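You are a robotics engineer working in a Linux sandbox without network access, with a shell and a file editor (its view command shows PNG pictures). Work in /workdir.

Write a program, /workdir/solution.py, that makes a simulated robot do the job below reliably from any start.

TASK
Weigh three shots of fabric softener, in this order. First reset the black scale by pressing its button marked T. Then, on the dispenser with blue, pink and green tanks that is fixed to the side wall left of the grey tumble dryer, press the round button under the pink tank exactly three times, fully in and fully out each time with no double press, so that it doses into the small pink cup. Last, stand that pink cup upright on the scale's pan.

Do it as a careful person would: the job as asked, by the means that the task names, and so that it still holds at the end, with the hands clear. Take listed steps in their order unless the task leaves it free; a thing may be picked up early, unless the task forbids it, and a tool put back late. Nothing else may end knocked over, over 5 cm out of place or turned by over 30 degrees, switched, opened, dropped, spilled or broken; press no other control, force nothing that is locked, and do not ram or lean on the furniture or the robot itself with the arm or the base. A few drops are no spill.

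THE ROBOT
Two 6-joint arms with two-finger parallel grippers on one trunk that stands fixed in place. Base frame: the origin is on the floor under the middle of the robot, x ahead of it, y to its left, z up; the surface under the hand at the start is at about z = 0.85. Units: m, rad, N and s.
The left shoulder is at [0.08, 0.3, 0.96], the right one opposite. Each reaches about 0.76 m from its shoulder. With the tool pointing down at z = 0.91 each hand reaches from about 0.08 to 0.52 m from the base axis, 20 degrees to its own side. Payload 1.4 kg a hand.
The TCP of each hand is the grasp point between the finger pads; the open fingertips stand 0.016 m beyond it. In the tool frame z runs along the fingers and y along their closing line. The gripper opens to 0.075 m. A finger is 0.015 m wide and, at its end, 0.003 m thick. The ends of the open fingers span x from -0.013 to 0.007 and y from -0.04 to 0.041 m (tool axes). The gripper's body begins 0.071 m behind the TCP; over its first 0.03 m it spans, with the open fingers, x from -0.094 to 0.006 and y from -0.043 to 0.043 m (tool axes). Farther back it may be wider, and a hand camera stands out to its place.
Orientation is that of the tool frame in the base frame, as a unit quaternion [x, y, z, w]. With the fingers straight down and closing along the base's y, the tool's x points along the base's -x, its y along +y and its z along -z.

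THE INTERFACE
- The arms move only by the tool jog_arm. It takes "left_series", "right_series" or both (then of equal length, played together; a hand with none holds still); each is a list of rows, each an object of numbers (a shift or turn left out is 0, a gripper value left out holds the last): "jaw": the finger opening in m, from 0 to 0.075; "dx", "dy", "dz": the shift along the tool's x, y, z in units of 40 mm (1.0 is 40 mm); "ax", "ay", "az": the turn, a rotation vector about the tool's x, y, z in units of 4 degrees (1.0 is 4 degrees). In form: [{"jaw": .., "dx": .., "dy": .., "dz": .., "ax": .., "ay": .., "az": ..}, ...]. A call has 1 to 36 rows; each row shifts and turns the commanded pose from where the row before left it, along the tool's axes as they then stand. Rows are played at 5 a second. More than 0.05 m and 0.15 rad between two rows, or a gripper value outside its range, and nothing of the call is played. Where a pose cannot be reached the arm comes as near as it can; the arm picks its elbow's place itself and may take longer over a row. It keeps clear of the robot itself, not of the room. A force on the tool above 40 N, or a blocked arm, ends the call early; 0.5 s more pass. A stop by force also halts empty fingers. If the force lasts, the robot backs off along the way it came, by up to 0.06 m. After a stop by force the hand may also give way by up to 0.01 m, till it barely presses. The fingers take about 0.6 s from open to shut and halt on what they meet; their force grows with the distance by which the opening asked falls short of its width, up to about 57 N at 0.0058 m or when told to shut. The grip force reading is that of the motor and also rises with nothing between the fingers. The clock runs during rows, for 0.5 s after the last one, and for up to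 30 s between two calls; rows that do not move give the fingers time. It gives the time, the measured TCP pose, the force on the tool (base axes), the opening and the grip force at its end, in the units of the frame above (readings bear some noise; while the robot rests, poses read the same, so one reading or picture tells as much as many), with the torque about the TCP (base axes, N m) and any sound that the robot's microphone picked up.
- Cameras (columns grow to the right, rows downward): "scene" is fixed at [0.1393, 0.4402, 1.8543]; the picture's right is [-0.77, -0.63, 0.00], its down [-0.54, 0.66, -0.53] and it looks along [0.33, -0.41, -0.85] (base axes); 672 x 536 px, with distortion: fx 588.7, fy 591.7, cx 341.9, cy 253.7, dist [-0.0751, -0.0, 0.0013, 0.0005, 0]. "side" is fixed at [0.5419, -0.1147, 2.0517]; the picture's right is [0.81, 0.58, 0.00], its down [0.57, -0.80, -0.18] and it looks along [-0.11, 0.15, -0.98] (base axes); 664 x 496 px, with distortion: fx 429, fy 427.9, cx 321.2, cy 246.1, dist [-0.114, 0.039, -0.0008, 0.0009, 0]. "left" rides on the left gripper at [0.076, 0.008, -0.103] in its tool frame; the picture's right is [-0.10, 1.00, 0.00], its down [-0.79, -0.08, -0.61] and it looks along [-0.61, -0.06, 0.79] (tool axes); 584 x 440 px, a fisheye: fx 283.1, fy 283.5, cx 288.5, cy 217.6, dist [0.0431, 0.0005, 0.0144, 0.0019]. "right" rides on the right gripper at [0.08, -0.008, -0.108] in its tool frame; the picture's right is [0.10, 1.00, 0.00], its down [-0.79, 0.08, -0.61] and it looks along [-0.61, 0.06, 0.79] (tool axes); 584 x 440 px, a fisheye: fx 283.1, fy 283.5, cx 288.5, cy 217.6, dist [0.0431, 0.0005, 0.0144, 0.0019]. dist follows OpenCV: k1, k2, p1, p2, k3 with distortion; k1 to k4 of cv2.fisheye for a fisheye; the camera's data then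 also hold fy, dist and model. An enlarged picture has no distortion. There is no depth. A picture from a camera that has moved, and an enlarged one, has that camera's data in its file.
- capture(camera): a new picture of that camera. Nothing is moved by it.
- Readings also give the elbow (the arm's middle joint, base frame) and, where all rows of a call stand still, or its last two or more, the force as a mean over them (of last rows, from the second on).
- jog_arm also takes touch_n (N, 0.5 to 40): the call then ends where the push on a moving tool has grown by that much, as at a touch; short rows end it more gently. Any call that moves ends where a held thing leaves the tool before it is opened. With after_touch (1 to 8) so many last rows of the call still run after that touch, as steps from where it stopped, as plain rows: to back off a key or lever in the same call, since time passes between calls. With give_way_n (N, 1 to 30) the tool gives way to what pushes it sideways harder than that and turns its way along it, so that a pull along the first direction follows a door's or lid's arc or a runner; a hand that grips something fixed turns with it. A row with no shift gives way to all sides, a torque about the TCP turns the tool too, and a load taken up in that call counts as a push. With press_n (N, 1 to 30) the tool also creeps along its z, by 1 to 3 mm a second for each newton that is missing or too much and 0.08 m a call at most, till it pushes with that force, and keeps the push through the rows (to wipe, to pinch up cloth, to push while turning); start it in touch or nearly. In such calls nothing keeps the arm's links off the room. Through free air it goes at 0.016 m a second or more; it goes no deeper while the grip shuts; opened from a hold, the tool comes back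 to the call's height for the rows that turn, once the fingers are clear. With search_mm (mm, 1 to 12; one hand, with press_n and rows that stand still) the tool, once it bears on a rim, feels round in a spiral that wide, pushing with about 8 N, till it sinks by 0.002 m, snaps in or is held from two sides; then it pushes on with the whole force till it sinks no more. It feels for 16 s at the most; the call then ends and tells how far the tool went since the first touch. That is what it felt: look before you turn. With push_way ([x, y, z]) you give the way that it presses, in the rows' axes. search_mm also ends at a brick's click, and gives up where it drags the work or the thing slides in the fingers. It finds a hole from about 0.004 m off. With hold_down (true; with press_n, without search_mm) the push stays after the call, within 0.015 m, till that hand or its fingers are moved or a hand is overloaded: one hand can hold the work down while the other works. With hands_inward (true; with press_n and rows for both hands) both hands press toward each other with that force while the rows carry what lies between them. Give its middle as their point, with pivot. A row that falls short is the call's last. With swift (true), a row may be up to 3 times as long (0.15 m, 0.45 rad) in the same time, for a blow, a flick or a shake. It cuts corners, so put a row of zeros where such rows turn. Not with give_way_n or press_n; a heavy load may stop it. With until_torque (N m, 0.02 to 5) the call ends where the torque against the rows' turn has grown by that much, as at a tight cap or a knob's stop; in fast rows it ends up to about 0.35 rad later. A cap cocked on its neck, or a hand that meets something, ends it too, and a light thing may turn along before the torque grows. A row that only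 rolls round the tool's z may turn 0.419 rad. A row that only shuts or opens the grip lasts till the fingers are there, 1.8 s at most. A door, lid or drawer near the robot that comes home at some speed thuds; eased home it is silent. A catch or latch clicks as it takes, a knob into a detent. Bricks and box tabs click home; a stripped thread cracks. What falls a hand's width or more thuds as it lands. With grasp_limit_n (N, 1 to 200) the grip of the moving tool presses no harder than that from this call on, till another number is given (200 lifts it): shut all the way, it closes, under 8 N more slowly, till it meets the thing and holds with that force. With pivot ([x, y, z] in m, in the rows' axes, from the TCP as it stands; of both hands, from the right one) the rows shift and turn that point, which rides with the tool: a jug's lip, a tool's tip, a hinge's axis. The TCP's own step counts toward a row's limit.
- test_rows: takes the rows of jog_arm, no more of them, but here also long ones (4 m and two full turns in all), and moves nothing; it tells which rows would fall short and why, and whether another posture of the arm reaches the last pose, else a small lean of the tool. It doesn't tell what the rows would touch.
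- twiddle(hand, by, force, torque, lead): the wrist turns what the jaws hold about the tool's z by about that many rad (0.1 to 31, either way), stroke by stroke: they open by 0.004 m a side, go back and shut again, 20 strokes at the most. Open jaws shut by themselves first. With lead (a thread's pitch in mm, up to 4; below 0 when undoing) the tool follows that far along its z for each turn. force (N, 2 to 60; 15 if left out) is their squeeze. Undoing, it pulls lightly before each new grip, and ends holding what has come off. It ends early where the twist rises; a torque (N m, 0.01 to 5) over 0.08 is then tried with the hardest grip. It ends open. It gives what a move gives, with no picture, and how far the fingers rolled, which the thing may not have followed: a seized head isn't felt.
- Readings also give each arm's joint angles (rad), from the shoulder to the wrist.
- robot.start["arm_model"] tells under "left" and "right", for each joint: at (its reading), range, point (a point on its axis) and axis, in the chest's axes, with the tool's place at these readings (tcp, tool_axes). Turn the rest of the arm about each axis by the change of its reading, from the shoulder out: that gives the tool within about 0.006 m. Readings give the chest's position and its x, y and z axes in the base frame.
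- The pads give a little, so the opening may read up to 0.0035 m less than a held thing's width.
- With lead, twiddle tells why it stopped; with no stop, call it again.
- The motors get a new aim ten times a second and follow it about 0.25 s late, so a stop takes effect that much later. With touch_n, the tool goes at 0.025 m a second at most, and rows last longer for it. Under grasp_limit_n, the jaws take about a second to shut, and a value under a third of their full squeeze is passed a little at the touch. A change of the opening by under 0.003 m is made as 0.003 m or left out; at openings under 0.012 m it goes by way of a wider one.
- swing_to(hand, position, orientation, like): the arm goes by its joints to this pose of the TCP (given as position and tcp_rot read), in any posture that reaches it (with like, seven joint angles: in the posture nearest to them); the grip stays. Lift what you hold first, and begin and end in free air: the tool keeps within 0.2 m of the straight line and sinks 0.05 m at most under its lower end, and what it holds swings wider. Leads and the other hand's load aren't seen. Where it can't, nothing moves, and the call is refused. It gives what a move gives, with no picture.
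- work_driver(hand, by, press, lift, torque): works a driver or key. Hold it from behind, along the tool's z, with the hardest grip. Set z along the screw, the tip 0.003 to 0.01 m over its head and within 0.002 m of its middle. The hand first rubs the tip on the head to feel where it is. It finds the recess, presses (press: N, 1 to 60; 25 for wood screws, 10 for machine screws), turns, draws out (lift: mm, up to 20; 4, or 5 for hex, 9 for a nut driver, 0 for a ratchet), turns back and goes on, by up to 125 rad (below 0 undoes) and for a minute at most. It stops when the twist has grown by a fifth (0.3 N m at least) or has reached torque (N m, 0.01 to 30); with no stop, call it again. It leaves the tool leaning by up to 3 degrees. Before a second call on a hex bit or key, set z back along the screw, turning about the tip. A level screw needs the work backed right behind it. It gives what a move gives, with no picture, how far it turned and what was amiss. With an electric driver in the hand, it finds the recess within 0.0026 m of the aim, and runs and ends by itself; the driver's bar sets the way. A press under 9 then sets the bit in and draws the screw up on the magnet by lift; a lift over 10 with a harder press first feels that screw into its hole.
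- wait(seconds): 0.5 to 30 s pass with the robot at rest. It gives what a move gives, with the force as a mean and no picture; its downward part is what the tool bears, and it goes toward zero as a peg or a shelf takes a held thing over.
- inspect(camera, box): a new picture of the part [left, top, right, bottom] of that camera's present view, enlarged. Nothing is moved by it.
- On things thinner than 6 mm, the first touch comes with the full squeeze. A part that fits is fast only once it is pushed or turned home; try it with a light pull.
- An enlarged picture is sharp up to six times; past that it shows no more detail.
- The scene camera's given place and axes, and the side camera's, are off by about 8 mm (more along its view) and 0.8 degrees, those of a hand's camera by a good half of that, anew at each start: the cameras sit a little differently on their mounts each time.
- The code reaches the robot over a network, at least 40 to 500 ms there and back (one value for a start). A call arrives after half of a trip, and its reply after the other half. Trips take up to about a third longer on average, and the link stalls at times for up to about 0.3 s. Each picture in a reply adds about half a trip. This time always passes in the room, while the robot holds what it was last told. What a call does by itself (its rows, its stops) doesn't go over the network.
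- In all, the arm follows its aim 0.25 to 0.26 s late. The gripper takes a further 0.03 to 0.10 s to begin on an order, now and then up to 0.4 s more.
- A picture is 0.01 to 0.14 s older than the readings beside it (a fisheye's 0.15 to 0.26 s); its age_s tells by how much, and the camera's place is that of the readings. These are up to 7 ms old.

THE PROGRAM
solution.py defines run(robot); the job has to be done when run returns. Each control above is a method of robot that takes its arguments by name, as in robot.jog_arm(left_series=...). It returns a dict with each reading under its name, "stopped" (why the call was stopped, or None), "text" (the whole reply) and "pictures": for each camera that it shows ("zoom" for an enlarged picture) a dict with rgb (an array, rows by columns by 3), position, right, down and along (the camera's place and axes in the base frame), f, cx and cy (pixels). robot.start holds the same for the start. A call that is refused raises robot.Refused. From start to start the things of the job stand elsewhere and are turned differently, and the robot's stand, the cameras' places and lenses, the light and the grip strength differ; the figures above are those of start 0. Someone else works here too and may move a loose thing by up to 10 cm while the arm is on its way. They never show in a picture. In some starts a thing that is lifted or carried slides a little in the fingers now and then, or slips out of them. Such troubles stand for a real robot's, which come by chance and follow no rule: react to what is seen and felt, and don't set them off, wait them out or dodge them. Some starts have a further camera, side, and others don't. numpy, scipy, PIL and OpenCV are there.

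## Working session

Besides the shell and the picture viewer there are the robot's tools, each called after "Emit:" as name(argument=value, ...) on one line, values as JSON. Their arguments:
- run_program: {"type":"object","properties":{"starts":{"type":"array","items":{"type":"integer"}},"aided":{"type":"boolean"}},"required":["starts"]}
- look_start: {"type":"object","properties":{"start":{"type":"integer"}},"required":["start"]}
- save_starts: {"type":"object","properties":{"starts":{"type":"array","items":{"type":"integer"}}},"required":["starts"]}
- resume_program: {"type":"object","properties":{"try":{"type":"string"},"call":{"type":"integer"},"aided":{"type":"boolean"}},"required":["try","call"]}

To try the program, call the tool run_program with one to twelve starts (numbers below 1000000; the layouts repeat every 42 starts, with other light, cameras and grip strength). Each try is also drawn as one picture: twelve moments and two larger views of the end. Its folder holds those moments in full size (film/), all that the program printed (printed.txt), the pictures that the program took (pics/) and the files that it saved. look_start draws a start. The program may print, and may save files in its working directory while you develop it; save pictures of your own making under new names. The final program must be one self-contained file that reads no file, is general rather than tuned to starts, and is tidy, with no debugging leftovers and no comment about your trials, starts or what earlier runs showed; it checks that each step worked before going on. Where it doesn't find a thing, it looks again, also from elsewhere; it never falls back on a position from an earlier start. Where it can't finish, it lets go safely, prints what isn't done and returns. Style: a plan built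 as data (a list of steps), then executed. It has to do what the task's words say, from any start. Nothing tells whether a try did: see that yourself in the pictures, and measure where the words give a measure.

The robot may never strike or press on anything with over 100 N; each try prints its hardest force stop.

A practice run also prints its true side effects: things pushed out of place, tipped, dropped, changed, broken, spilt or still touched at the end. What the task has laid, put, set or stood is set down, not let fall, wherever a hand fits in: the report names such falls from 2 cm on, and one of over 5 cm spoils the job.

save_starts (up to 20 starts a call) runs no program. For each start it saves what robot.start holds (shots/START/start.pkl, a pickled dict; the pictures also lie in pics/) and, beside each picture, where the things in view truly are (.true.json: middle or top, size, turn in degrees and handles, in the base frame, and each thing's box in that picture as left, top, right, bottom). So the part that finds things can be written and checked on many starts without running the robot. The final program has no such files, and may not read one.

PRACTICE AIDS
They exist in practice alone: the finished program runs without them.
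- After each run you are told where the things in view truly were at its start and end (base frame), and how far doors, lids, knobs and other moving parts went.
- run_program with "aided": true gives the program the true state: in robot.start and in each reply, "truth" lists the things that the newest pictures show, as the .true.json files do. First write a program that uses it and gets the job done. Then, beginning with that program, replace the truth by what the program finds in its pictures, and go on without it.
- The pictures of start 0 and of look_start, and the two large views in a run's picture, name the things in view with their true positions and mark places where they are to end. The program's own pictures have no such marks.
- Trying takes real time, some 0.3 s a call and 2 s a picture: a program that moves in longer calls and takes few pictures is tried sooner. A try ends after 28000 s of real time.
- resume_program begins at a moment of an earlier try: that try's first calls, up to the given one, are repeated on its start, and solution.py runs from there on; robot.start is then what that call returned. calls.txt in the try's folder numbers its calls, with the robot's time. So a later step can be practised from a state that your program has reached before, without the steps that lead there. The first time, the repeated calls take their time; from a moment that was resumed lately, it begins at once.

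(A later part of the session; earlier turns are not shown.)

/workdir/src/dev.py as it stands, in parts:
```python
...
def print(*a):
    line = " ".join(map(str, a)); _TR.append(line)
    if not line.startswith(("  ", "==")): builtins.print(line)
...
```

Emit:
run_program(starts=[32,33,34,35,36,37,38,39,40,41], aided=false)

```text
start 32: the program ran to its end; ended at 201 s after 151 calls; force stops 0; side effects: none; picture: runs/017_start32/film.png
truly, at the start (base frame, m): powder scale tare button middle [0.544, -0.226, 0.869], slid to -0.0 (shut 0.0, open 0.002); softener dispenser button middle [0.558, 0.303, 1.172], slid to -0.0 (shut 0.0, open 0.005); softener cup middle [0.571, 0.317, 1.03], turned -135.0 degrees; powder scale pan top [0.656, -0.26, 0.868], turned -135.0 degrees; tumble dryer program dial middle [0.403, -0.255, 0.776], turned to 0.0 degrees (shut 0.0, open 315.0); tumble dryer power button middle [0.3, -0.37, 0.76], slid to -0.0 (shut 0.0, open 0.002); powder scale middle [0.643, -0.247, 0.859], turned -135.0 degrees; tumble dryer water tank middle [0.592, -0.184, 0.768], slid to 0.0 (shut 0.0, open 0.2); tumble dryer start button middle [0.225, -0.445, 0.76], slid to -0.0 (shut 0.0, open 0.002); powder cup middle [0.665, -0.467, 0.88], turned -135.0 degrees; dehumidifier button middle [0.233, 0.403, 0.563], slid to -0.0 (shut 0.0, open 0.003); detergent dispenser button middle [0.498, 0.363, 1.172], slid to -0.0 (shut 0.0, open 0.005); dehumidifier plug middle [0.331, 0.642, 0.7], turned -45.0 degrees; soap dispenser button middle [0.618, 0.243, 1.172], slid to -0.0 (shut 0.0, open 0.005); hand vacuum middle [0.722, -0.579, 0.926], turned -135.0 degrees; washing machine soap drawer middle [0.164, -0.652, 0.77], slid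 to 0.0 (shut 0.0, open 0.2)
truly, at the end (base frame, m): powder scale tare button middle [0.544, -0.226, 0.869], slid to -0.0 (shut 0.0, open 0.002); softener dispenser button middle [0.558, 0.303, 1.172], slid to -0.0 (shut 0.0, open 0.005); softener cup middle [0.659, -0.258, 0.898], turned 133.0 degrees; powder scale pan top [0.656, -0.26, 0.868], turned -135.0 degrees; detergent dispenser button middle [0.498, 0.363, 1.172], slid to -0.0 (shut 0.0, open 0.005); soap dispenser button middle [0.618, 0.243, 1.172], slid to -0.0 (shut 0.0, open 0.005); tumble dryer program dial middle [0.403, -0.255, 0.776], turned to 0.0 degrees (shut 0.0, open 315.0); tumble dryer power button middle [0.3, -0.37, 0.76], slid to -0.0 (shut 0.0, open 0.002); powder scale middle [0.643, -0.247, 0.859], turned -135.0 degrees; tumble dryer start button middle [0.225, -0.445, 0.76], slid to -0.0 (shut 0.0, open 0.002); powder cup middle [0.665, -0.467, 0.88], turned -135.0 degrees; tumble dryer water tank middle [0.592, -0.184, 0.768], slid to 0.0 (shut 0.0, open 0.2)
truly, parts that move: powder scale tare button slides from 0 (shut) to 2 (open) mm: -0 at the start, -0 to 2 on the way, -0 at the end; softener dispenser button slides from 0 (shut) to 5 (open) mm: -0 at the start, -0 to 5 on the way, -0 at the end; tumble dryer program dial turns from 0 (shut) to 315 (open) degrees: 0 at the start, 0 to 0 on the way, 0 at the end; tumble dryer power button slides from 0 (shut) to 2 (open) mm: -0 at the start, -0 to -0 on the way, -0 at the end; tumble dryer water tank slides from 0 (shut) to 200 (open) mm: 0 at the start, 0 to 0 on the way, 0 at the end; tumble dryer start button slides from 0 (shut) to 2 (open) mm: -0 at the start, -0 to -0 on the way, -0 at the end; dehumidifier button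 slides from 0 (shut) to 3 (open) mm: -0 at the start, -0 to -0 on the way, -0 at the end; detergent dispenser button slides from 0 (shut) to 5 (open) mm: -0 at the start, -0 to -0 on the way, -0 at the end
Done: the scale is reset, three shots are dosed and the cup stands on the pan.

start 33: the program ran to its end; ended at 189 s after 150 calls; force stops 0; side effects: none; picture: runs/017_start33/film.png
truly, at the start (base frame, m): powder scale tare button middle [0.544, -0.226, 0.869], slid to -0.0 (shut 0.0, open 0.002); softener dispenser button middle [0.558, 0.303, 1.172], slid to -0.0 (shut 0.0, open 0.005); softener cup middle [0.571, 0.317, 1.03], turned -135.0 degrees; powder scale pan top [0.656, -0.26, 0.868], turned -135.0 degrees; tumble dryer program dial middle [0.403, -0.255, 0.776], turned to 0.0 degrees (shut 0.0, open 315.0); tumble dryer power button middle [0.3, -0.37, 0.76], slid to -0.0 (shut 0.0, open 0.002); powder scale middle [0.643, -0.247, 0.859], turned -135.0 degrees; tumble dryer water tank middle [0.592, -0.184, 0.768], slid to 0.0 (shut 0.0, open 0.2); tumble dryer start button middle [0.225, -0.445, 0.76], slid to -0.0 (shut 0.0, open 0.002); powder cup middle [0.665, -0.467, 0.88], turned -135.0 degrees; dehumidifier button middle [0.233, 0.403, 0.563], slid to -0.0 (shut 0.0, open 0.003); detergent dispenser button middle [0.498, 0.363, 1.172], slid to -0.0 (shut 0.0, open 0.005); dehumidifier plug middle [0.331, 0.642, 0.7], turned -45.0 degrees; hand vacuum middle [0.722, -0.579, 0.926], turned -135.0 degrees; soap dispenser button middle [0.618, 0.243, 1.172], slid to -0.0 (shut 0.0, open 0.005); washing machine soap drawer middle [0.164, -0.652, 0.77], slid to 0.0 (shut 0.0, open 0.2)
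truly, at the end (base frame, m): powder scale tare button middle [0.544, -0.226, 0.869], slid to -0.0 (shut 0.0, open 0.002); softener dispenser button middle [0.558, 0.303, 1.172], slid to -0.0 (shut 0.0, open 0.005); softener cup middle [0.664, -0.257, 0.898], turned 130.0 degrees; powder scale pan top [0.656, -0.26, 0.868], turned -135.0 degrees; detergent dispenser button middle [0.498, 0.363, 1.172], slid to -0.0 (shut 0.0, open 0.005); soap dispenser button middle [0.618, 0.243, 1.172], slid to -0.0 (shut 0.0, open 0.005); tumble dryer program dial middle [0.403, -0.255, 0.776], turned to 0.0 degrees (shut 0.0, open 315.0); tumble dryer power button middle [0.3, -0.37, 0.76], slid to -0.0 (shut 0.0, open 0.002); powder scale middle [0.643, -0.247, 0.859], turned -135.0 degrees; tumble dryer start button middle [0.225, -0.445, 0.76], slid to -0.0 (shut 0.0, open 0.002); powder cup middle [0.665, -0.467, 0.88], turned -135.0 degrees; tumble dryer water tank middle [0.592, -0.184, 0.768], slid to 0.0 (shut 0.0, open 0.2)
truly, parts that move: powder scale tare button slides from 0 (shut) to 2 (open) mm: -0 at the start, -0 to 2 on the way, -0 at the end; softener dispenser button slides from 0 (shut) to 5 (open) mm: -0 at the start, -0 to 5 on the way, -0 at the end; tumble dryer program dial turns from 0 (shut) to 315 (open) degrees: 0 at the start, 0 to 0 on the way, 0 at the end; tumble dryer power button slides from 0 (shut) to 2 (open) mm: -0 at the start, -0 to -0 on the way, -0 at the end; tumble dryer water tank slides from 0 (shut) to 200 (open) mm: 0 at the start, 0 to 0 on the way, 0 at the end; tumble dryer start button slides from 0 (shut) to 2 (open) mm: -0 at the start, -0 to -0 on the way, -0 at the end; dehumidifier button slides from 0 (shut) to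 3 (open) mm: -0 at the start, -0 to -0 on the way, -0 at the end; detergent dispenser button slides from 0 (shut) to 5 (open) mm: -0 at the start, -0 to -0 on the way, -0 at the end
Done: the scale is reset, three shots are dosed and the cup stands on the pan.

start 34: the program ran to its end; ended at 201 s after 143 calls; force stops 0; side effects: none; picture: runs/017_start34/film.png
truly, at the start (base frame, m): powder scale tare button middle [0.579, -0.19, 0.869], slid to -0.0 (shut 0.0, open 0.002); softener dispenser button middle [0.593, 0.339, 1.172], slid to -0.0 (shut 0.0, open 0.005); softener cup middle [0.607, 0.352, 1.03], turned -135.0 degrees; powder scale pan top [0.692, -0.225, 0.868], turned -135.0 degrees; tumble dryer program dial middle [0.439, -0.22, 0.776], turned to 0.0 degrees (shut 0.0, open 315.0); tumble dryer power button middle [0.335, -0.335, 0.76], slid to -0.0 (shut 0.0, open 0.002); tumble dryer start button middle [0.261, -0.409, 0.76], slid to -0.0 (shut 0.0, open 0.002); powder scale middle [0.679, -0.212, 0.859], turned -135.0 degrees; tumble dryer water tank middle [0.627, -0.148, 0.768], slid to 0.0 (shut 0.0, open 0.2); powder cup middle [0.7, -0.431, 0.88], turned -135.0 degrees; detergent dispenser button middle [0.533, 0.399, 1.172], slid to -0.0 (shut 0.0, open 0.005); dehumidifier button middle [0.269, 0.438, 0.563], slid to -0.0 (shut 0.0, open 0.003); soap dispenser button middle [0.653, 0.279, 1.172], slid to -0.0 (shut 0.0, open 0.005); washing machine soap drawer middle [0.2, -0.616, 0.77], slid to 0.0 (shut 0.0, open 0.2); laundry capsule middle [0.191, -0.658, 0.859], turned -135.0 degrees; dehumidifier plug middle [0.366, 0.677, 0.7], turned -45.0 degrees
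truly, at the end (base frame, m): powder scale tare button middle [0.579, -0.19, 0.869], slid to -0.0 (shut 0.0, open 0.002); softener dispenser button middle [0.593, 0.339, 1.172], slid to -0.0 (shut 0.0, open 0.005); softener cup middle [0.684, -0.225, 0.898], turned 128.0 degrees; powder scale pan top [0.692, -0.225, 0.868], turned -135.0 degrees; detergent dispenser button middle [0.533, 0.399, 1.172], slid to -0.0 (shut 0.0, open 0.005); tumble dryer program dial middle [0.439, -0.22, 0.776], turned to 0.0 degrees (shut 0.0, open 315.0); tumble dryer power button middle [0.335, -0.335, 0.76], slid to -0.0 (shut 0.0, open 0.002); soap dispenser button middle [0.653, 0.279, 1.172], slid to -0.0 (shut 0.0, open 0.005); tumble dryer start button middle [0.261, -0.409, 0.76], slid to -0.0 (shut 0.0, open 0.002); powder scale middle [0.679, -0.212, 0.859], turned -135.0 degrees; powder cup middle [0.7, -0.431, 0.88], turned -135.0 degrees; tumble dryer water tank middle [0.627, -0.148, 0.768], slid to 0.0 (shut 0.0, open 0.2)
truly, parts that move: powder scale tare button slides from 0 (shut) to 2 (open) mm: -0 at the start, -0 to 2 on the way, -0 at the end; softener dispenser button slides from 0 (shut) to 5 (open) mm: -0 at the start, -0 to 5 on the way, -0 at the end; tumble dryer program dial turns from 0 (shut) to 315 (open) degrees: 0 at the start, 0 to 0 on the way, 0 at the end; tumble dryer power button slides from 0 (shut) to 2 (open) mm: -0 at the start, -0 to -0 on the way, -0 at the end; tumble dryer start button slides from 0 (shut) to 2 (open) mm: -0 at the start, -0 to -0 on the way, -0 at the end; tumble dryer water tank slides from 0 (shut) to 200 (open) mm: 0 at the start, 0 to 0 on the way, 0 at the end; detergent dispenser button slides from 0 (shut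) to 5 (open) mm: -0 at the start, -0 to -0 on the way, -0 at the end; dehumidifier button slides from 0 (shut) to 3 (open) mm: -0 at the start, -0 to -0 on the way, -0 at the end
Done: the scale is reset, three shots are dosed and the cup stands on the pan.

start 35: the program ran to its end; ended at 205 s after 145 calls; force stops 0; side effects: none; picture: runs/017_start35/film.png
truly, at the start (base frame, m): powder scale tare button middle [0.544, -0.226, 0.869], slid to -0.0 (shut 0.0, open 0.002); softener dispenser button middle [0.558, 0.303, 1.172], slid to -0.0 (shut 0.0, open 0.005); softener cup middle [0.571, 0.317, 1.03], turned -135.0 degrees; powder scale pan top [0.656, -0.26, 0.868], turned -135.0 degrees; tumble dryer program dial middle [0.403, -0.255, 0.776], turned to 0.0 degrees (shut 0.0, open 315.0); tumble dryer power button middle [0.3, -0.37, 0.76], slid to -0.0 (shut 0.0, open 0.002); tumble dryer start button middle [0.225, -0.445, 0.76], slid to -0.0 (shut 0.0, open 0.002); powder scale middle [0.643, -0.247, 0.859], turned -135.0 degrees; tumble dryer water tank middle [0.592, -0.184, 0.768], slid to 0.0 (shut 0.0, open 0.2); powder cup middle [0.665, -0.467, 0.88], turned -135.0 degrees; dehumidifier button middle [0.233, 0.403, 0.563], slid to -0.0 (shut 0.0, open 0.003); detergent dispenser button middle [0.498, 0.363, 1.172], slid to -0.0 (shut 0.0, open 0.005); dehumidifier plug middle [0.331, 0.642, 0.7], turned -45.0 degrees; soap dispenser button middle [0.618, 0.243, 1.172], slid to -0.0 (shut 0.0, open 0.005); hand vacuum middle [0.722, -0.579, 0.926], turned -135.0 degrees; washing machine soap drawer middle [0.164, -0.652, 0.77], slid to 0.0 (shut 0.0, open 0.2)
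truly, at the end (base frame, m): powder scale tare button middle [0.544, -0.226, 0.869], slid to -0.0 (shut 0.0, open 0.002); softener dispenser button middle [0.558, 0.303, 1.172], slid to -0.0 (shut 0.0, open 0.005); softener cup middle [0.663, -0.258, 0.898], turned 131.0 degrees; powder scale pan top [0.656, -0.26, 0.868], turned -135.0 degrees; detergent dispenser button middle [0.498, 0.363, 1.172], slid to -0.0 (shut 0.0, open 0.005); soap dispenser button middle [0.618, 0.243, 1.172], slid to -0.0 (shut 0.0, open 0.005); tumble dryer program dial middle [0.403, -0.255, 0.776], turned to 0.0 degrees (shut 0.0, open 315.0); tumble dryer power button middle [0.3, -0.37, 0.76], slid to -0.0 (shut 0.0, open 0.002); powder scale middle [0.643, -0.247, 0.859], turned -135.0 degrees; tumble dryer start button middle [0.225, -0.445, 0.76], slid to -0.0 (shut 0.0, open 0.002); powder cup middle [0.665, -0.467, 0.88], turned -135.0 degrees; tumble dryer water tank middle [0.592, -0.184, 0.768], slid to 0.0 (shut 0.0, open 0.2)
truly, parts that move: powder scale tare button slides from 0 (shut) to 2 (open) mm: -0 at the start, -0 to 2 on the way, -0 at the end; softener dispenser button slides from 0 (shut) to 5 (open) mm: -0 at the start, -0 to 5 on the way, -0 at the end; tumble dryer program dial turns from 0 (shut) to 315 (open) degrees: 0 at the start, 0 to 0 on the way, 0 at the end; tumble dryer power button slides from 0 (shut) to 2 (open) mm: -0 at the start, -0 to -0 on the way, -0 at the end; tumble dryer start button slides from 0 (shut) to 2 (open) mm: -0 at the start, -0 to -0 on the way, -0 at the end; tumble dryer water tank slides from 0 (shut) to 200 (open) mm: 0 at the start, 0 to 0 on the way, 0 at the end; dehumidifier button slides from 0 (shut) to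 3 (open) mm: -0 at the start, -0 to -0 on the way, -0 at the end; detergent dispenser button slides from 0 (shut) to 5 (open) mm: -0 at the start, -0 to -0 on the way, -0 at the end
Done: the scale is reset, three shots are dosed and the cup stands on the pan.

start 36: the program ran to its end; ended at 228 s after 145 calls; force stops 0; side effects: none; picture: runs/017_start36/film.png
truly, at the start (base frame, m): powder scale tare button middle [0.579, -0.19, 0.869], slid to -0.0 (shut 0.0, open 0.002); softener dispenser button middle [0.593, 0.339, 1.172], slid to -0.0 (shut 0.0, open 0.005); softener cup middle [0.607, 0.352, 1.03], turned -135.0 degrees; powder scale pan top [0.692, -0.225, 0.868], turned -135.0 degrees; tumble dryer program dial middle [0.439, -0.22, 0.776], turned to 0.0 degrees (shut 0.0, open 315.0); tumble dryer power button middle [0.335, -0.335, 0.76], slid to -0.0 (shut 0.0, open 0.002); tumble dryer start button middle [0.261, -0.409, 0.76], slid to -0.0 (shut 0.0, open 0.002); powder scale middle [0.679, -0.212, 0.859], turned -135.0 degrees; tumble dryer water tank middle [0.627, -0.148, 0.768], slid to 0.0 (shut 0.0, open 0.2); powder cup middle [0.7, -0.431, 0.88], turned -135.0 degrees; detergent dispenser button middle [0.533, 0.399, 1.172], slid to -0.0 (shut 0.0, open 0.005); dehumidifier button middle [0.269, 0.438, 0.563], slid to -0.0 (shut 0.0, open 0.003); soap dispenser button middle [0.653, 0.279, 1.172], slid to -0.0 (shut 0.0, open 0.005); washing machine soap drawer middle [0.2, -0.616, 0.77], slid to 0.0 (shut 0.0, open 0.2); dehumidifier plug middle [0.366, 0.677, 0.7], turned -45.0 degrees; hand vacuum middle [0.757, -0.544, 0.926], turned -135.0 degrees
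truly, at the end (base frame, m): powder scale tare button middle [0.579, -0.19, 0.869], slid to -0.0 (shut 0.0, open 0.002); softener dispenser button middle [0.593, 0.339, 1.172], slid to -0.0 (shut 0.0, open 0.005); softener cup middle [0.684, -0.222, 0.898], turned 135.0 degrees; powder scale pan top [0.692, -0.225, 0.868], turned -135.0 degrees; detergent dispenser button middle [0.533, 0.399, 1.172], slid to -0.0 (shut 0.0, open 0.005); tumble dryer power button middle [0.335, -0.335, 0.76], slid to -0.0 (shut 0.0, open 0.002); tumble dryer program dial middle [0.439, -0.22, 0.776], turned to 0.0 degrees (shut 0.0, open 315.0); soap dispenser button middle [0.653, 0.279, 1.172], slid to -0.0 (shut 0.0, open 0.005); tumble dryer start button middle [0.261, -0.409, 0.76], slid to -0.0 (shut 0.0, open 0.002); powder scale middle [0.679, -0.212, 0.859], turned -135.0 degrees; powder cup middle [0.7, -0.431, 0.88], turned -135.0 degrees
truly, parts that move: powder scale tare button slides from 0 (shut) to 2 (open) mm: -0 at the start, -0 to 2 on the way, -0 at the end; softener dispenser button slides from 0 (shut) to 5 (open) mm: -0 at the start, -0 to 5 on the way, -0 at the end; tumble dryer program dial turns from 0 (shut) to 315 (open) degrees: 0 at the start, 0 to 0 on the way, 0 at the end; tumble dryer power button slides from 0 (shut) to 2 (open) mm: -0 at the start, -0 to -0 on the way, -0 at the end; tumble dryer start button slides from 0 (shut) to 2 (open) mm: -0 at the start, -0 to -0 on the way, -0 at the end; tumble dryer water tank slides from 0 (shut) to 200 (open) mm: 0 at the start, 0 to 0 on the way, 0 at the end; detergent dispenser button slides from 0 (shut) to 5 (open) mm: -0 at the start, -0 to -0 on the way, -0 at the end; dehumidifier button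 slides from 0 (shut) to 3 (open) mm: -0 at the start, -0 to -0 on the way, -0 at the end
Done: the scale is reset, three shots are dosed and the cup stands on the pan.

start 37: the program ran to its end; ended at 192 s after 156 calls; force stops 0; side effects: none; picture: runs/017_start37/film.png
truly, at the start (base frame, m): powder scale tare button middle [0.579, -0.19, 0.869], slid to -0.0 (shut 0.0, open 0.002); softener dispenser button middle [0.593, 0.339, 1.172], slid to -0.0 (shut 0.0, open 0.005); softener cup middle [0.607, 0.352, 1.03], turned -135.0 degrees; powder scale pan top [0.692, -0.225, 0.868], turned -135.0 degrees; tumble dryer program dial middle [0.439, -0.22, 0.776], turned to 0.0 degrees (shut 0.0, open 315.0); tumble dryer power button middle [0.335, -0.335, 0.76], slid to -0.0 (shut 0.0, open 0.002); tumble dryer start button middle [0.261, -0.409, 0.76], slid to -0.0 (shut 0.0, open 0.002); powder scale middle [0.679, -0.212, 0.859], turned -135.0 degrees; tumble dryer water tank middle [0.627, -0.148, 0.768], slid to 0.0 (shut 0.0, open 0.2); powder cup middle [0.7, -0.431, 0.88], turned -135.0 degrees; detergent dispenser button middle [0.533, 0.399, 1.172], slid to -0.0 (shut 0.0, open 0.005); dehumidifier button middle [0.269, 0.438, 0.563], slid to -0.0 (shut 0.0, open 0.003); soap dispenser button middle [0.653, 0.279, 1.172], slid to -0.0 (shut 0.0, open 0.005); washing machine soap drawer middle [0.2, -0.616, 0.77], slid to 0.0 (shut 0.0, open 0.2); dehumidifier plug middle [0.366, 0.677, 0.7], turned -45.0 degrees; hand vacuum middle [0.757, -0.544, 0.926], turned -135.0 degrees
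truly, at the end (base frame, m): powder scale tare button middle [0.579, -0.19, 0.869], slid to -0.0 (shut 0.0, open 0.002); softener dispenser button middle [0.593, 0.339, 1.172], slid to -0.0 (shut 0.0, open 0.005); softener cup middle [0.695, -0.224, 0.898], turned 136.0 degrees; powder scale pan top [0.692, -0.225, 0.868], turned -135.0 degrees; detergent dispenser button middle [0.533, 0.399, 1.172], slid to -0.0 (shut 0.0, open 0.005); tumble dryer power button middle [0.335, -0.335, 0.76], slid to -0.0 (shut 0.0, open 0.002); tumble dryer program dial middle [0.439, -0.22, 0.776], turned to 0.0 degrees (shut 0.0, open 315.0); soap dispenser button middle [0.653, 0.279, 1.172], slid to -0.0 (shut 0.0, open 0.005); tumble dryer start button middle [0.261, -0.409, 0.76], slid to -0.0 (shut 0.0, open 0.002); powder scale middle [0.679, -0.212, 0.859], turned -135.0 degrees; powder cup middle [0.7, -0.431, 0.88], turned -135.0 degrees; tumble dryer water tank middle [0.627, -0.148, 0.768], slid to 0.0 (shut 0.0, open 0.2)
truly, parts that move: powder scale tare button slides from 0 (shut) to 2 (open) mm: -0 at the start, -0 to 2 on the way, -0 at the end; softener dispenser button slides from 0 (shut) to 5 (open) mm: -0 at the start, -0 to 5 on the way, -0 at the end; tumble dryer program dial turns from 0 (shut) to 315 (open) degrees: 0 at the start, 0 to 0 on the way, 0 at the end; tumble dryer power button slides from 0 (shut) to 2 (open) mm: -0 at the start, -0 to -0 on the way, -0 at the end; tumble dryer start button slides from 0 (shut) to 2 (open) mm: -0 at the start, -0 to -0 on the way, -0 at the end; tumble dryer water tank slides from 0 (shut) to 200 (open) mm: 0 at the start, 0 to 0 on the way, 0 at the end; detergent dispenser button slides from 0 (shut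) to 5 (open) mm: -0 at the start, -0 to -0 on the way, -0 at the end; dehumidifier button slides from 0 (shut) to 3 (open) mm: -0 at the start, -0 to -0 on the way, -0 at the end
Done: the scale is reset, three shots are dosed and the cup stands on the pan.

start 38: the program ran to its end; ended at 199 s after 145 calls; force stops 0; side effects: none; picture: runs/017_start38/film.png
truly, at the start (base frame, m): powder scale tare button middle [0.544, -0.226, 0.869], slid to -0.0 (shut 0.0, open 0.002); softener dispenser button middle [0.558, 0.303, 1.172], slid to -0.0 (shut 0.0, open 0.005); softener cup middle [0.571, 0.317, 1.03], turned -135.0 degrees; powder scale pan top [0.656, -0.26, 0.868], turned -135.0 degrees; tumble dryer program dial middle [0.403, -0.255, 0.776], turned to 0.0 degrees (shut 0.0, open 315.0); tumble dryer power button middle [0.3, -0.37, 0.76], slid to -0.0 (shut 0.0, open 0.002); tumble dryer start button middle [0.225, -0.445, 0.76], slid to -0.0 (shut 0.0, open 0.002); powder scale middle [0.643, -0.247, 0.859], turned -135.0 degrees; tumble dryer water tank middle [0.592, -0.184, 0.768], slid to 0.0 (shut 0.0, open 0.2); powder cup middle [0.665, -0.467, 0.88], turned -135.0 degrees; dehumidifier button middle [0.233, 0.403, 0.563], slid to -0.0 (shut 0.0, open 0.003); detergent dispenser button middle [0.498, 0.363, 1.172], slid to -0.0 (shut 0.0, open 0.005); dehumidifier plug middle [0.331, 0.642, 0.7], turned -45.0 degrees; soap dispenser button middle [0.618, 0.243, 1.172], slid to -0.0 (shut 0.0, open 0.005); hand vacuum middle [0.722, -0.579, 0.926], turned -135.0 degrees; washing machine soap drawer middle [0.164, -0.652, 0.77], slid to 0.0 (shut 0.0, open 0.2)
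truly, at the end (base frame, m): powder scale tare button middle [0.544, -0.226, 0.869], slid to -0.0 (shut 0.0, open 0.002); softener dispenser button middle [0.558, 0.303, 1.172], slid to -0.0 (shut 0.0, open 0.005); softener cup middle [0.662, -0.257, 0.898], turned 132.0 degrees; powder scale pan top [0.656, -0.26, 0.868], turned -135.0 degrees; detergent dispenser button middle [0.498, 0.363, 1.172], slid to -0.0 (shut 0.0, open 0.005); soap dispenser button middle [0.618, 0.243, 1.172], slid to -0.0 (shut 0.0, open 0.005); tumble dryer program dial middle [0.403, -0.255, 0.776], turned to 0.0 degrees (shut 0.0, open 315.0); tumble dryer power button middle [0.3, -0.37, 0.76], slid to -0.0 (shut 0.0, open 0.002); powder scale middle [0.643, -0.247, 0.859], turned -135.0 degrees; tumble dryer start button middle [0.225, -0.445, 0.76], slid to -0.0 (shut 0.0, open 0.002); powder cup middle [0.665, -0.467, 0.88], turned -135.0 degrees; tumble dryer water tank middle [0.592, -0.184, 0.768], slid to 0.0 (shut 0.0, open 0.2)
truly, parts that move: powder scale tare button slides from 0 (shut) to 2 (open) mm: -0 at the start, -0 to 2 on the way, -0 at the end; softener dispenser button slides from 0 (shut) to 5 (open) mm: -0 at the start, -0 to 5 on the way, -0 at the end; tumble dryer program dial turns from 0 (shut) to 315 (open) degrees: 0 at the start, 0 to 0 on the way, 0 at the end; tumble dryer power button slides from 0 (shut) to 2 (open) mm: -0 at the start, -0 to -0 on the way, -0 at the end; tumble dryer start button slides from 0 (shut) to 2 (open) mm: -0 at the start, -0 to -0 on the way, -0 at the end; tumble dryer water tank slides from 0 (shut) to 200 (open) mm: 0 at the start, 0 to 0 on the way, 0 at the end; dehumidifier button slides from 0 (shut) to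 3 (open) mm: -0 at the start, -0 to -0 on the way, -0 at the end; detergent dispenser button slides from 0 (shut) to 5 (open) mm: -0 at the start, -0 to -0 on the way, -0 at the end
Done: the scale is reset, three shots are dosed and the cup stands on the pan.

start 39: the program ran to its end; ended at 225 s after 152 calls; force stops 0; side effects: none; picture: runs/017_start39/film.png
truly, at the start (base frame, m): powder scale tare button middle [0.544, -0.226, 0.869], slid to -0.0 (shut 0.0, open 0.002); softener dispenser button middle [0.558, 0.303, 1.172], slid to -0.0 (shut 0.0, open 0.005); softener cup middle [0.571, 0.317, 1.03], turned -135.0 degrees; powder scale pan top [0.656, -0.26, 0.868], turned -135.0 degrees; tumble dryer program dial middle [0.403, -0.255, 0.776], turned to 0.0 degrees (shut 0.0, open 315.0); tumble dryer power button middle [0.3, -0.37, 0.76], slid to -0.0 (shut 0.0, open 0.002); powder scale middle [0.643, -0.247, 0.859], turned -135.0 degrees; tumble dryer water tank middle [0.592, -0.184, 0.768], slid to 0.0 (shut 0.0, open 0.2); tumble dryer start button middle [0.225, -0.445, 0.76], slid to -0.0 (shut 0.0, open 0.002); powder cup middle [0.665, -0.467, 0.88], turned -135.0 degrees; dehumidifier button middle [0.233, 0.403, 0.563], slid to -0.0 (shut 0.0, open 0.003); detergent dispenser button middle [0.498, 0.363, 1.172], slid to -0.0 (shut 0.0, open 0.005); dehumidifier plug middle [0.331, 0.642, 0.7], turned -45.0 degrees; soap dispenser button middle [0.618, 0.243, 1.172], slid to -0.0 (shut 0.0, open 0.005); hand vacuum middle [0.722, -0.579, 0.926], turned -135.0 degrees; tumble dryer door middle [0.404, -0.266, 0.442], turned to 0.0 degrees (shut 0.0, open 130.0)
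truly, at the end (base frame, m): powder scale tare button middle [0.544, -0.226, 0.869], slid to -0.0 (shut 0.0, open 0.002); softener dispenser button middle [0.558, 0.303, 1.172], slid to -0.0 (shut 0.0, open 0.005); softener cup middle [0.66, -0.258, 0.898], turned 135.0 degrees; powder scale pan top [0.656, -0.26, 0.868], turned -135.0 degrees; detergent dispenser button middle [0.498, 0.363, 1.172], slid to -0.0 (shut 0.0, open 0.005); soap dispenser button middle [0.618, 0.243, 1.172], slid to -0.0 (shut 0.0, open 0.005); tumble dryer program dial middle [0.403, -0.255, 0.776], turned to 0.0 degrees (shut 0.0, open 315.0); tumble dryer power button middle [0.3, -0.37, 0.76], slid to -0.0 (shut 0.0, open 0.002); powder scale middle [0.643, -0.247, 0.859], turned -135.0 degrees; tumble dryer start button middle [0.225, -0.445, 0.76], slid to -0.0 (shut 0.0, open 0.002); powder cup middle [0.665, -0.467, 0.88], turned -135.0 degrees; tumble dryer water tank middle [0.592, -0.184, 0.768], slid to 0.0 (shut 0.0, open 0.2)
truly, parts that move: powder scale tare button slides from 0 (shut) to 2 (open) mm: -0 at the start, -0 to 2 on the way, -0 at the end; softener dispenser button slides from 0 (shut) to 5 (open) mm: -0 at the start, -0 to 5 on the way, -0 at the end; tumble dryer program dial turns from 0 (shut) to 315 (open) degrees: 0 at the start, 0 to 0 on the way, 0 at the end; tumble dryer power button slides from 0 (shut) to 2 (open) mm: -0 at the start, -0 to -0 on the way, -0 at the end; tumble dryer water tank slides from 0 (shut) to 200 (open) mm: 0 at the start, 0 to 0 on the way, 0 at the end; tumble dryer start button slides from 0 (shut) to 2 (open) mm: -0 at the start, -0 to -0 on the way, -0 at the end; dehumidifier button slides from 0 (shut) to 3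 (open) mm: -0 at the start, -0 to -0 on the way, -0 at the end; detergent dispenser button slides from 0 (shut) to 5 (open) mm: -0 at the start, -0 to -0 on the way, -0 at the end
Done: the scale is reset, three shots are dosed and the cup stands on the pan.

start 40: the program ran to its end; ended at 176 s after 149 calls; force stops 0; side effects: none; picture: runs/017_start40/film.png
truly, at the start (base frame, m): powder scale tare button middle [0.544, -0.226, 0.869], slid to -0.0 (shut 0.0, open 0.002); softener dispenser button middle [0.558, 0.303, 1.172], slid to -0.0 (shut 0.0, open 0.005); softener cup middle [0.571, 0.317, 1.03], turned -135.0 degrees; powder scale pan top [0.656, -0.26, 0.868], turned -135.0 degrees; tumble dryer program dial middle [0.403, -0.255, 0.776], turned to 0.0 degrees (shut 0.0, open 315.0); tumble dryer power button middle [0.3, -0.37, 0.76], slid to -0.0 (shut 0.0, open 0.002); powder scale middle [0.643, -0.247, 0.859], turned -135.0 degrees; tumble dryer water tank middle [0.592, -0.184, 0.768], slid to 0.0 (shut 0.0, open 0.2); tumble dryer start button middle [0.225, -0.445, 0.76], slid to -0.0 (shut 0.0, open 0.002); powder cup middle [0.665, -0.467, 0.88], turned -135.0 degrees; dehumidifier button middle [0.233, 0.403, 0.563], slid to -0.0 (shut 0.0, open 0.003); detergent dispenser button middle [0.498, 0.363, 1.172], slid to -0.0 (shut 0.0, open 0.005); dehumidifier plug middle [0.331, 0.642, 0.7], turned -45.0 degrees; hand vacuum middle [0.722, -0.579, 0.926], turned -135.0 degrees; soap dispenser button middle [0.618, 0.243, 1.172], slid to -0.0 (shut 0.0, open 0.005); washing machine soap drawer middle [0.164, -0.652, 0.77], slid to 0.0 (shut 0.0, open 0.2)
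truly, at the end (base frame, m): powder scale tare button middle [0.544, -0.226, 0.869], slid to -0.0 (shut 0.0, open 0.002); softener dispenser button middle [0.558, 0.303, 1.172], slid to -0.0 (shut 0.0, open 0.005); softener cup middle [0.662, -0.258, 0.898], turned 134.0 degrees; powder scale pan top [0.656, -0.26, 0.868], turned -135.0 degrees; detergent dispenser button middle [0.498, 0.363, 1.172], slid to -0.0 (shut 0.0, open 0.005); soap dispenser button middle [0.618, 0.243, 1.172], slid to -0.0 (shut 0.0, open 0.005); tumble dryer program dial middle [0.403, -0.255, 0.776], turned to 0.0 degrees (shut 0.0, open 315.0); tumble dryer power button middle [0.3, -0.37, 0.76], slid to -0.0 (shut 0.0, open 0.002); powder scale middle [0.643, -0.247, 0.859], turned -135.0 degrees; tumble dryer start button middle [0.225, -0.445, 0.76], slid to -0.0 (shut 0.0, open 0.002); powder cup middle [0.665, -0.467, 0.88], turned -135.0 degrees; tumble dryer water tank middle [0.592, -0.184, 0.768], slid to 0.0 (shut 0.0, open 0.2)
truly, parts that move: powder scale tare button slides from 0 (shut) to 2 (open) mm: -0 at the start, -0 to 2 on the way, -0 at the end; softener dispenser button slides from 0 (shut) to 5 (open) mm: -0 at the start, -0 to 5 on the way, -0 at the end; tumble dryer program dial turns from 0 (shut) to 315 (open) degrees: 0 at the start, 0 to 0 on the way, 0 at the end; tumble dryer power button slides from 0 (shut) to 2 (open) mm: -0 at the start, -0 to -0 on the way, -0 at the end; tumble dryer water tank slides from 0 (shut) to 200 (open) mm: 0 at the start, 0 to 0 on the way, 0 at the end; tumble dryer start button slides from 0 (shut) to 2 (open) mm: -0 at the start, -0 to -0 on the way, -0 at the end; dehumidifier button slides from 0 (shut) to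 3 (open) mm: -0 at the start, -0 to -0 on the way, -0 at the end; detergent dispenser button slides from 0 (shut) to 5 (open) mm: -0 at the start, -0 to -0 on the way, -0 at the end
Done: the scale is reset, three shots are dosed and the cup stands on the pan.

start 41: the program ran to its end; ended at 203 s after 154 calls; force stops 0; side effects: none; picture: runs/017_start41/film.png
truly, at the start (base frame, m): powder scale tare button middle [0.614, -0.155, 0.869], slid to -0.0 (shut 0.0, open 0.002); softener dispenser button middle [0.629, 0.374, 1.172], slid to -0.0 (shut 0.0, open 0.005); softener cup middle [0.642, 0.387, 1.03], turned -135.0 degrees; powder scale pan top [0.727, -0.19, 0.868], turned -135.0 degrees; tumble dryer power button middle [0.37, -0.3, 0.76], slid to -0.0 (shut 0.0, open 0.002); tumble dryer program dial middle [0.474, -0.184, 0.776], turned to 0.0 degrees (shut 0.0, open 315.0); tumble dryer start button middle [0.296, -0.374, 0.76], slid to -0.0 (shut 0.0, open 0.002); powder scale middle [0.714, -0.177, 0.859], turned -135.0 degrees; washing machine soap drawer middle [0.235, -0.581, 0.77], slid to 0.0 (shut 0.0, open 0.2); tumble dryer water tank middle [0.662, -0.113, 0.768], slid to 0.0 (shut 0.0, open 0.2); powder cup middle [0.735, -0.396, 0.88], turned -135.0 degrees; detergent dispenser button middle [0.569, 0.434, 1.172], slid to -0.0 (shut 0.0, open 0.005); laundry capsule middle [0.226, -0.622, 0.859], turned -135.0 degrees; dehumidifier button middle [0.304, 0.474, 0.563], slid to -0.0 (shut 0.0, open 0.003); soap dispenser button middle [0.689, 0.314, 1.172], slid to -0.0 (shut 0.0, open 0.005); laundry capsule middle [0.202, -0.675, 0.859], turned -115.0 degrees
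truly, at the end (base frame, m): powder scale tare button middle [0.614, -0.155, 0.869], slid to -0.0 (shut 0.0, open 0.002); softener dispenser button middle [0.629, 0.374, 1.172], slid to -0.0 (shut 0.0, open 0.005); softener cup middle [0.706, -0.192, 0.898], turned 138.0 degrees; powder scale pan top [0.727, -0.19, 0.868], turned -135.0 degrees; tumble dryer power button middle [0.37, -0.3, 0.76], slid to -0.0 (shut 0.0, open 0.002); tumble dryer start button middle [0.296, -0.374, 0.76], slid to -0.0 (shut 0.0, open 0.002); detergent dispenser button middle [0.569, 0.434, 1.172], slid to -0.0 (shut 0.0, open 0.005); tumble dryer program dial middle [0.474, -0.184, 0.776], turned to 0.0 degrees (shut 0.0, open 315.0); soap dispenser button middle [0.689, 0.314, 1.172], slid to -0.0 (shut 0.0, open 0.005); laundry capsule middle [0.226, -0.622, 0.859], turned -135.0 degrees; powder scale middle [0.714, -0.177, 0.859], turned -135.0 degrees; powder cup middle [0.735, -0.396, 0.88], turned -135.0 degrees; washing machine soap drawer middle [0.235, -0.581, 0.77], slid to 0.0 (shut 0.0, open 0.2)
truly, parts that move: powder scale tare button slides from 0 (shut) to 2 (open) mm: -0 at the start, -0 to 2 on the way, -0 at the end; softener dispenser button slides from 0 (shut) to 5 (open) mm: -0 at the start, -0 to 5 on the way, -0 at the end; tumble dryer power button slides from 0 (shut) to 2 (open) mm: -0 at the start, -0 to -0 on the way, -0 at the end; tumble dryer program dial turns from 0 (shut) to 315 (open) degrees: 0 at the start, 0 to 0 on the way, 0 at the end; tumble dryer start button slides from 0 (shut) to 2 (open) mm: -0 at the start, -0 to -0 on the way, -0 at the end; washing machine soap drawer slides from 0 (shut) to 200 (open) mm: 0 at the start,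 0 to 0 on the way, 0 at the end; tumble dryer water tank slides from 0 (shut) to 200 (open) mm: 0 at the start, 0 to 0 on the way, 0 at the end; detergent dispenser button slides from 0 (shut) to 5 (open) mm: -0 at the start, -0 to -0 on the way, -0 at the end
Done: the scale is reset, three shots are dosed and the cup stands on the pan.
```

```bash
cd /workdir && md5sum solution.py && wc -l solution.py && ls runs | tail -15 && ls runs/017_start32 runs/017_start32/film runs/017_start32/pics | head -80 && cat runs/017_start32/printed.txt
```

```text
8458bf3be3080cc373082eca688447d8  solution.py
1083 solution.py
015_start25
016_start15
016_start18
016_start25
016_start31
017_start32
017_start33
017_start34
017_start35
017_start36
017_start37
017_start38
017_start39
017_start40
017_start41
runs/017_start32:
calls.txt
film
film.png
pics
printed.txt
solution.py

runs/017_start32/film:
00_0s.png
01_22s.png
02_36s.png
03_52s.png
04_65s.png
05_83s.png
06_93s.png
07_113s.png
08_129s.png
09_152s.png
10_173s.png
11_201s.png

runs/017_start32/pics:
000_left.json
000_left.png
000_right.json
000_right.png
000_scene.json
000_scene.png
000_side.json
000_side.png
003_right.json
003_right.png
007_right.json
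007_right.png
009_right.json
009_right.png
014_right.json
014_right.png
029_left.json
029_left.png
033_left.json
033_left.png
035_left.json
035_left.png
038_left.json
038_left.png
041_left.json
041_left.png
056_left.json
056_left.png
058_left.json
058_left.png
075_left.json
075_left.png
077_left.json
077_left.png
093_right.json
093_right.png
097_left.json
097_left.png
100_left.json
100_left.png
104_left.json
104_left.png
114_left.json
114_left.png
145_right.json
145_right.png
148_right.json
148_right.png
155_right.json
155_right.png
157_right.json
157_right.png
161_right.json
161_right.png
162_right.json
162_right.png
177_right.json
Done: the scale is reset, three shots are dosed and the cup stands on the pan.
```

```bash
cd /workdir && for s in 32 33 34 35 36 37 38 39 40 41; do echo "== $s: $(cat runs/017_start$s/printed.txt | tr '\n' '|')  md5 $(md5sum < runs/017_start$s/solution.py) clicks: $(grep -ci click runs/017_start$s/calls.txt) last pics: $(ls runs/017_start$s/pics/*.png | tail -3 | xargs -n1 basename | tr '\n' ' ')"; done; head -20 runs/017_start32/calls.txt | cut -c1-220
```

```text
== 32: Done: the scale is reset, three shots are dosed and the cup stands on the pan.|  md5 8458bf3be3080cc373082eca688447d8  - clicks: 0 last pics: 161_right.png 162_right.png 177_right.png 
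== 33: Done: the scale is reset, three shots are dosed and the cup stands on the pan.|  md5 8458bf3be3080cc373082eca688447d8  - clicks: 0 last pics: 159_right.png 160_right.png 176_right.png 
== 34: Done: the scale is reset, three shots are dosed and the cup stands on the pan.|  md5 8458bf3be3080cc373082eca688447d8  - clicks: 0 last pics: 154_right.png 156_right.png 170_right.png 
== 35: Done: the scale is reset, three shots are dosed and the cup stands on the pan.|  md5 8458bf3be3080cc373082eca688447d8  - clicks: 0 last pics: 155_right.png 156_right.png 172_right.png 
== 36: Done: the scale is reset, three shots are dosed and the cup stands on the pan.|  md5 8458bf3be3080cc373082eca688447d8  - clicks: 0 last pics: 159_right.png 160_right.png 174_right.png 
== 37: Done: the scale is reset, three shots are dosed and the cup stands on the pan.|  md5 8458bf3be3080cc373082eca688447d8  - clicks: 0 last pics: 166_right.png 167_right.png 182_right.png 
== 38: Done: the scale is reset, three shots are dosed and the cup stands on the pan.|  md5 8458bf3be3080cc373082eca688447d8  - clicks: 0 last pics: 155_right.png 156_right.png 172_right.png 
== 39: Done: the scale is reset, three shots are dosed and the cup stands on the pan.|  md5 8458bf3be3080cc373082eca688447d8  - clicks: 0 last pics: 165_right.png 166_right.png 181_right.png 
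== 40: Done: the scale is reset, three shots are dosed and the cup stands on the pan.|  md5 8458bf3be3080cc373082eca688447d8  - clicks: 0 last pics: 157_right.png 158_right.png 174_right.png 
== 41: Done: the scale is reset, three shots are dosed and the cup stands on the pan.|  md5 8458bf3be3080cc373082eca688447d8  - clicks: 0 last pics: 164_right.png 165_right.png 181_right.png 
1 2.1 s jog_arm
2 4.6 s jog_arm
3 4.9 s capture
4 10.6 s jog_arm
5 11.7 s jog_arm
6 11.9 s capture
7 15.5 s jog_arm
8 15.7 s capture
9 18.3 s jog_arm
10 19.4 s jog_arm
11 20.5 s jog_arm
12 20.7 s capture
13 21.8 s jog_arm
14 22.7 s jog_arm
15 23.6 s jog_arm
16 24.5 s jog_arm
17 25.5 s jog_arm
18 26.4 s jog_arm
19 28.1 s jog_arm
20 30.0 s jog_arm
```

View /workdir/runs/017_start41/film.png

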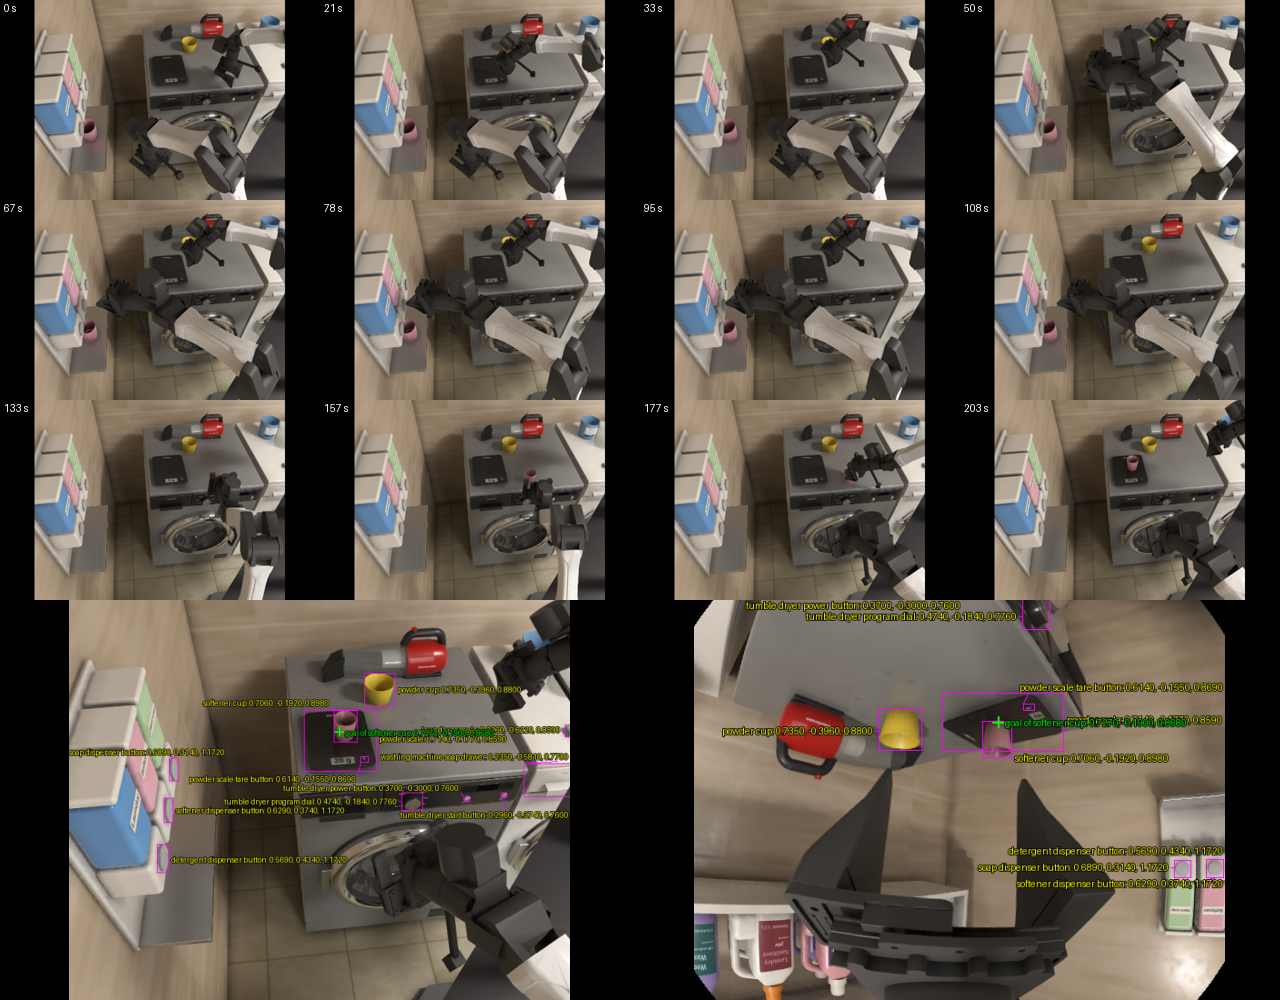

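```bash
cd /workdir && python3 - <<'E'
from PIL import Image, ImageDraw
import glob
im=Image.open(sorted(glob.glob('runs/017_start41/film/*.png'))[-1]); print(im.size)
tiles=[]
for s in range(32,42):
    f=sorted(glob.glob(f'runs/017_start{s}/film/*.png'))[-1]
    a=Image.open(f).convert('RGB'); print(s,f,a.size)
    a.thumbnail((400,330))
    t=Image.new('RGB',(400,330)); t.paste(a,(0,0)); ImageDraw.Draw(t).text((5,5),str(s),fill=(255,255,0)); tiles.append(t)
M=Image.new('RGB',(1600,990))
for i,t in enumerate(tiles): M.paste(t,((i%4)*400,(i//4)*330))
M.save('/tmp/ends_017.png')
E
```

```text
(640, 400)
32 runs/017_start32/film/11_201s.png (640, 400)
33 runs/017_start33/film/11_189s.png (640, 400)
34 runs/017_start34/film/11_201s.png (640, 400)
35 runs/017_start35/film/11_205s.png (640, 400)
36 runs/017_start36/film/11_228s.png (640, 400)
37 runs/017_start37/film/11_192s.png (640, 400)
38 runs/017_start38/film/11_199s.png (640, 400)
39 runs/017_start39/film/11_225s.png (640, 400)
40 runs/017_start40/film/11_176s.png (640, 400)
41 runs/017_start41/film/11_203s.png (640, 400)
```

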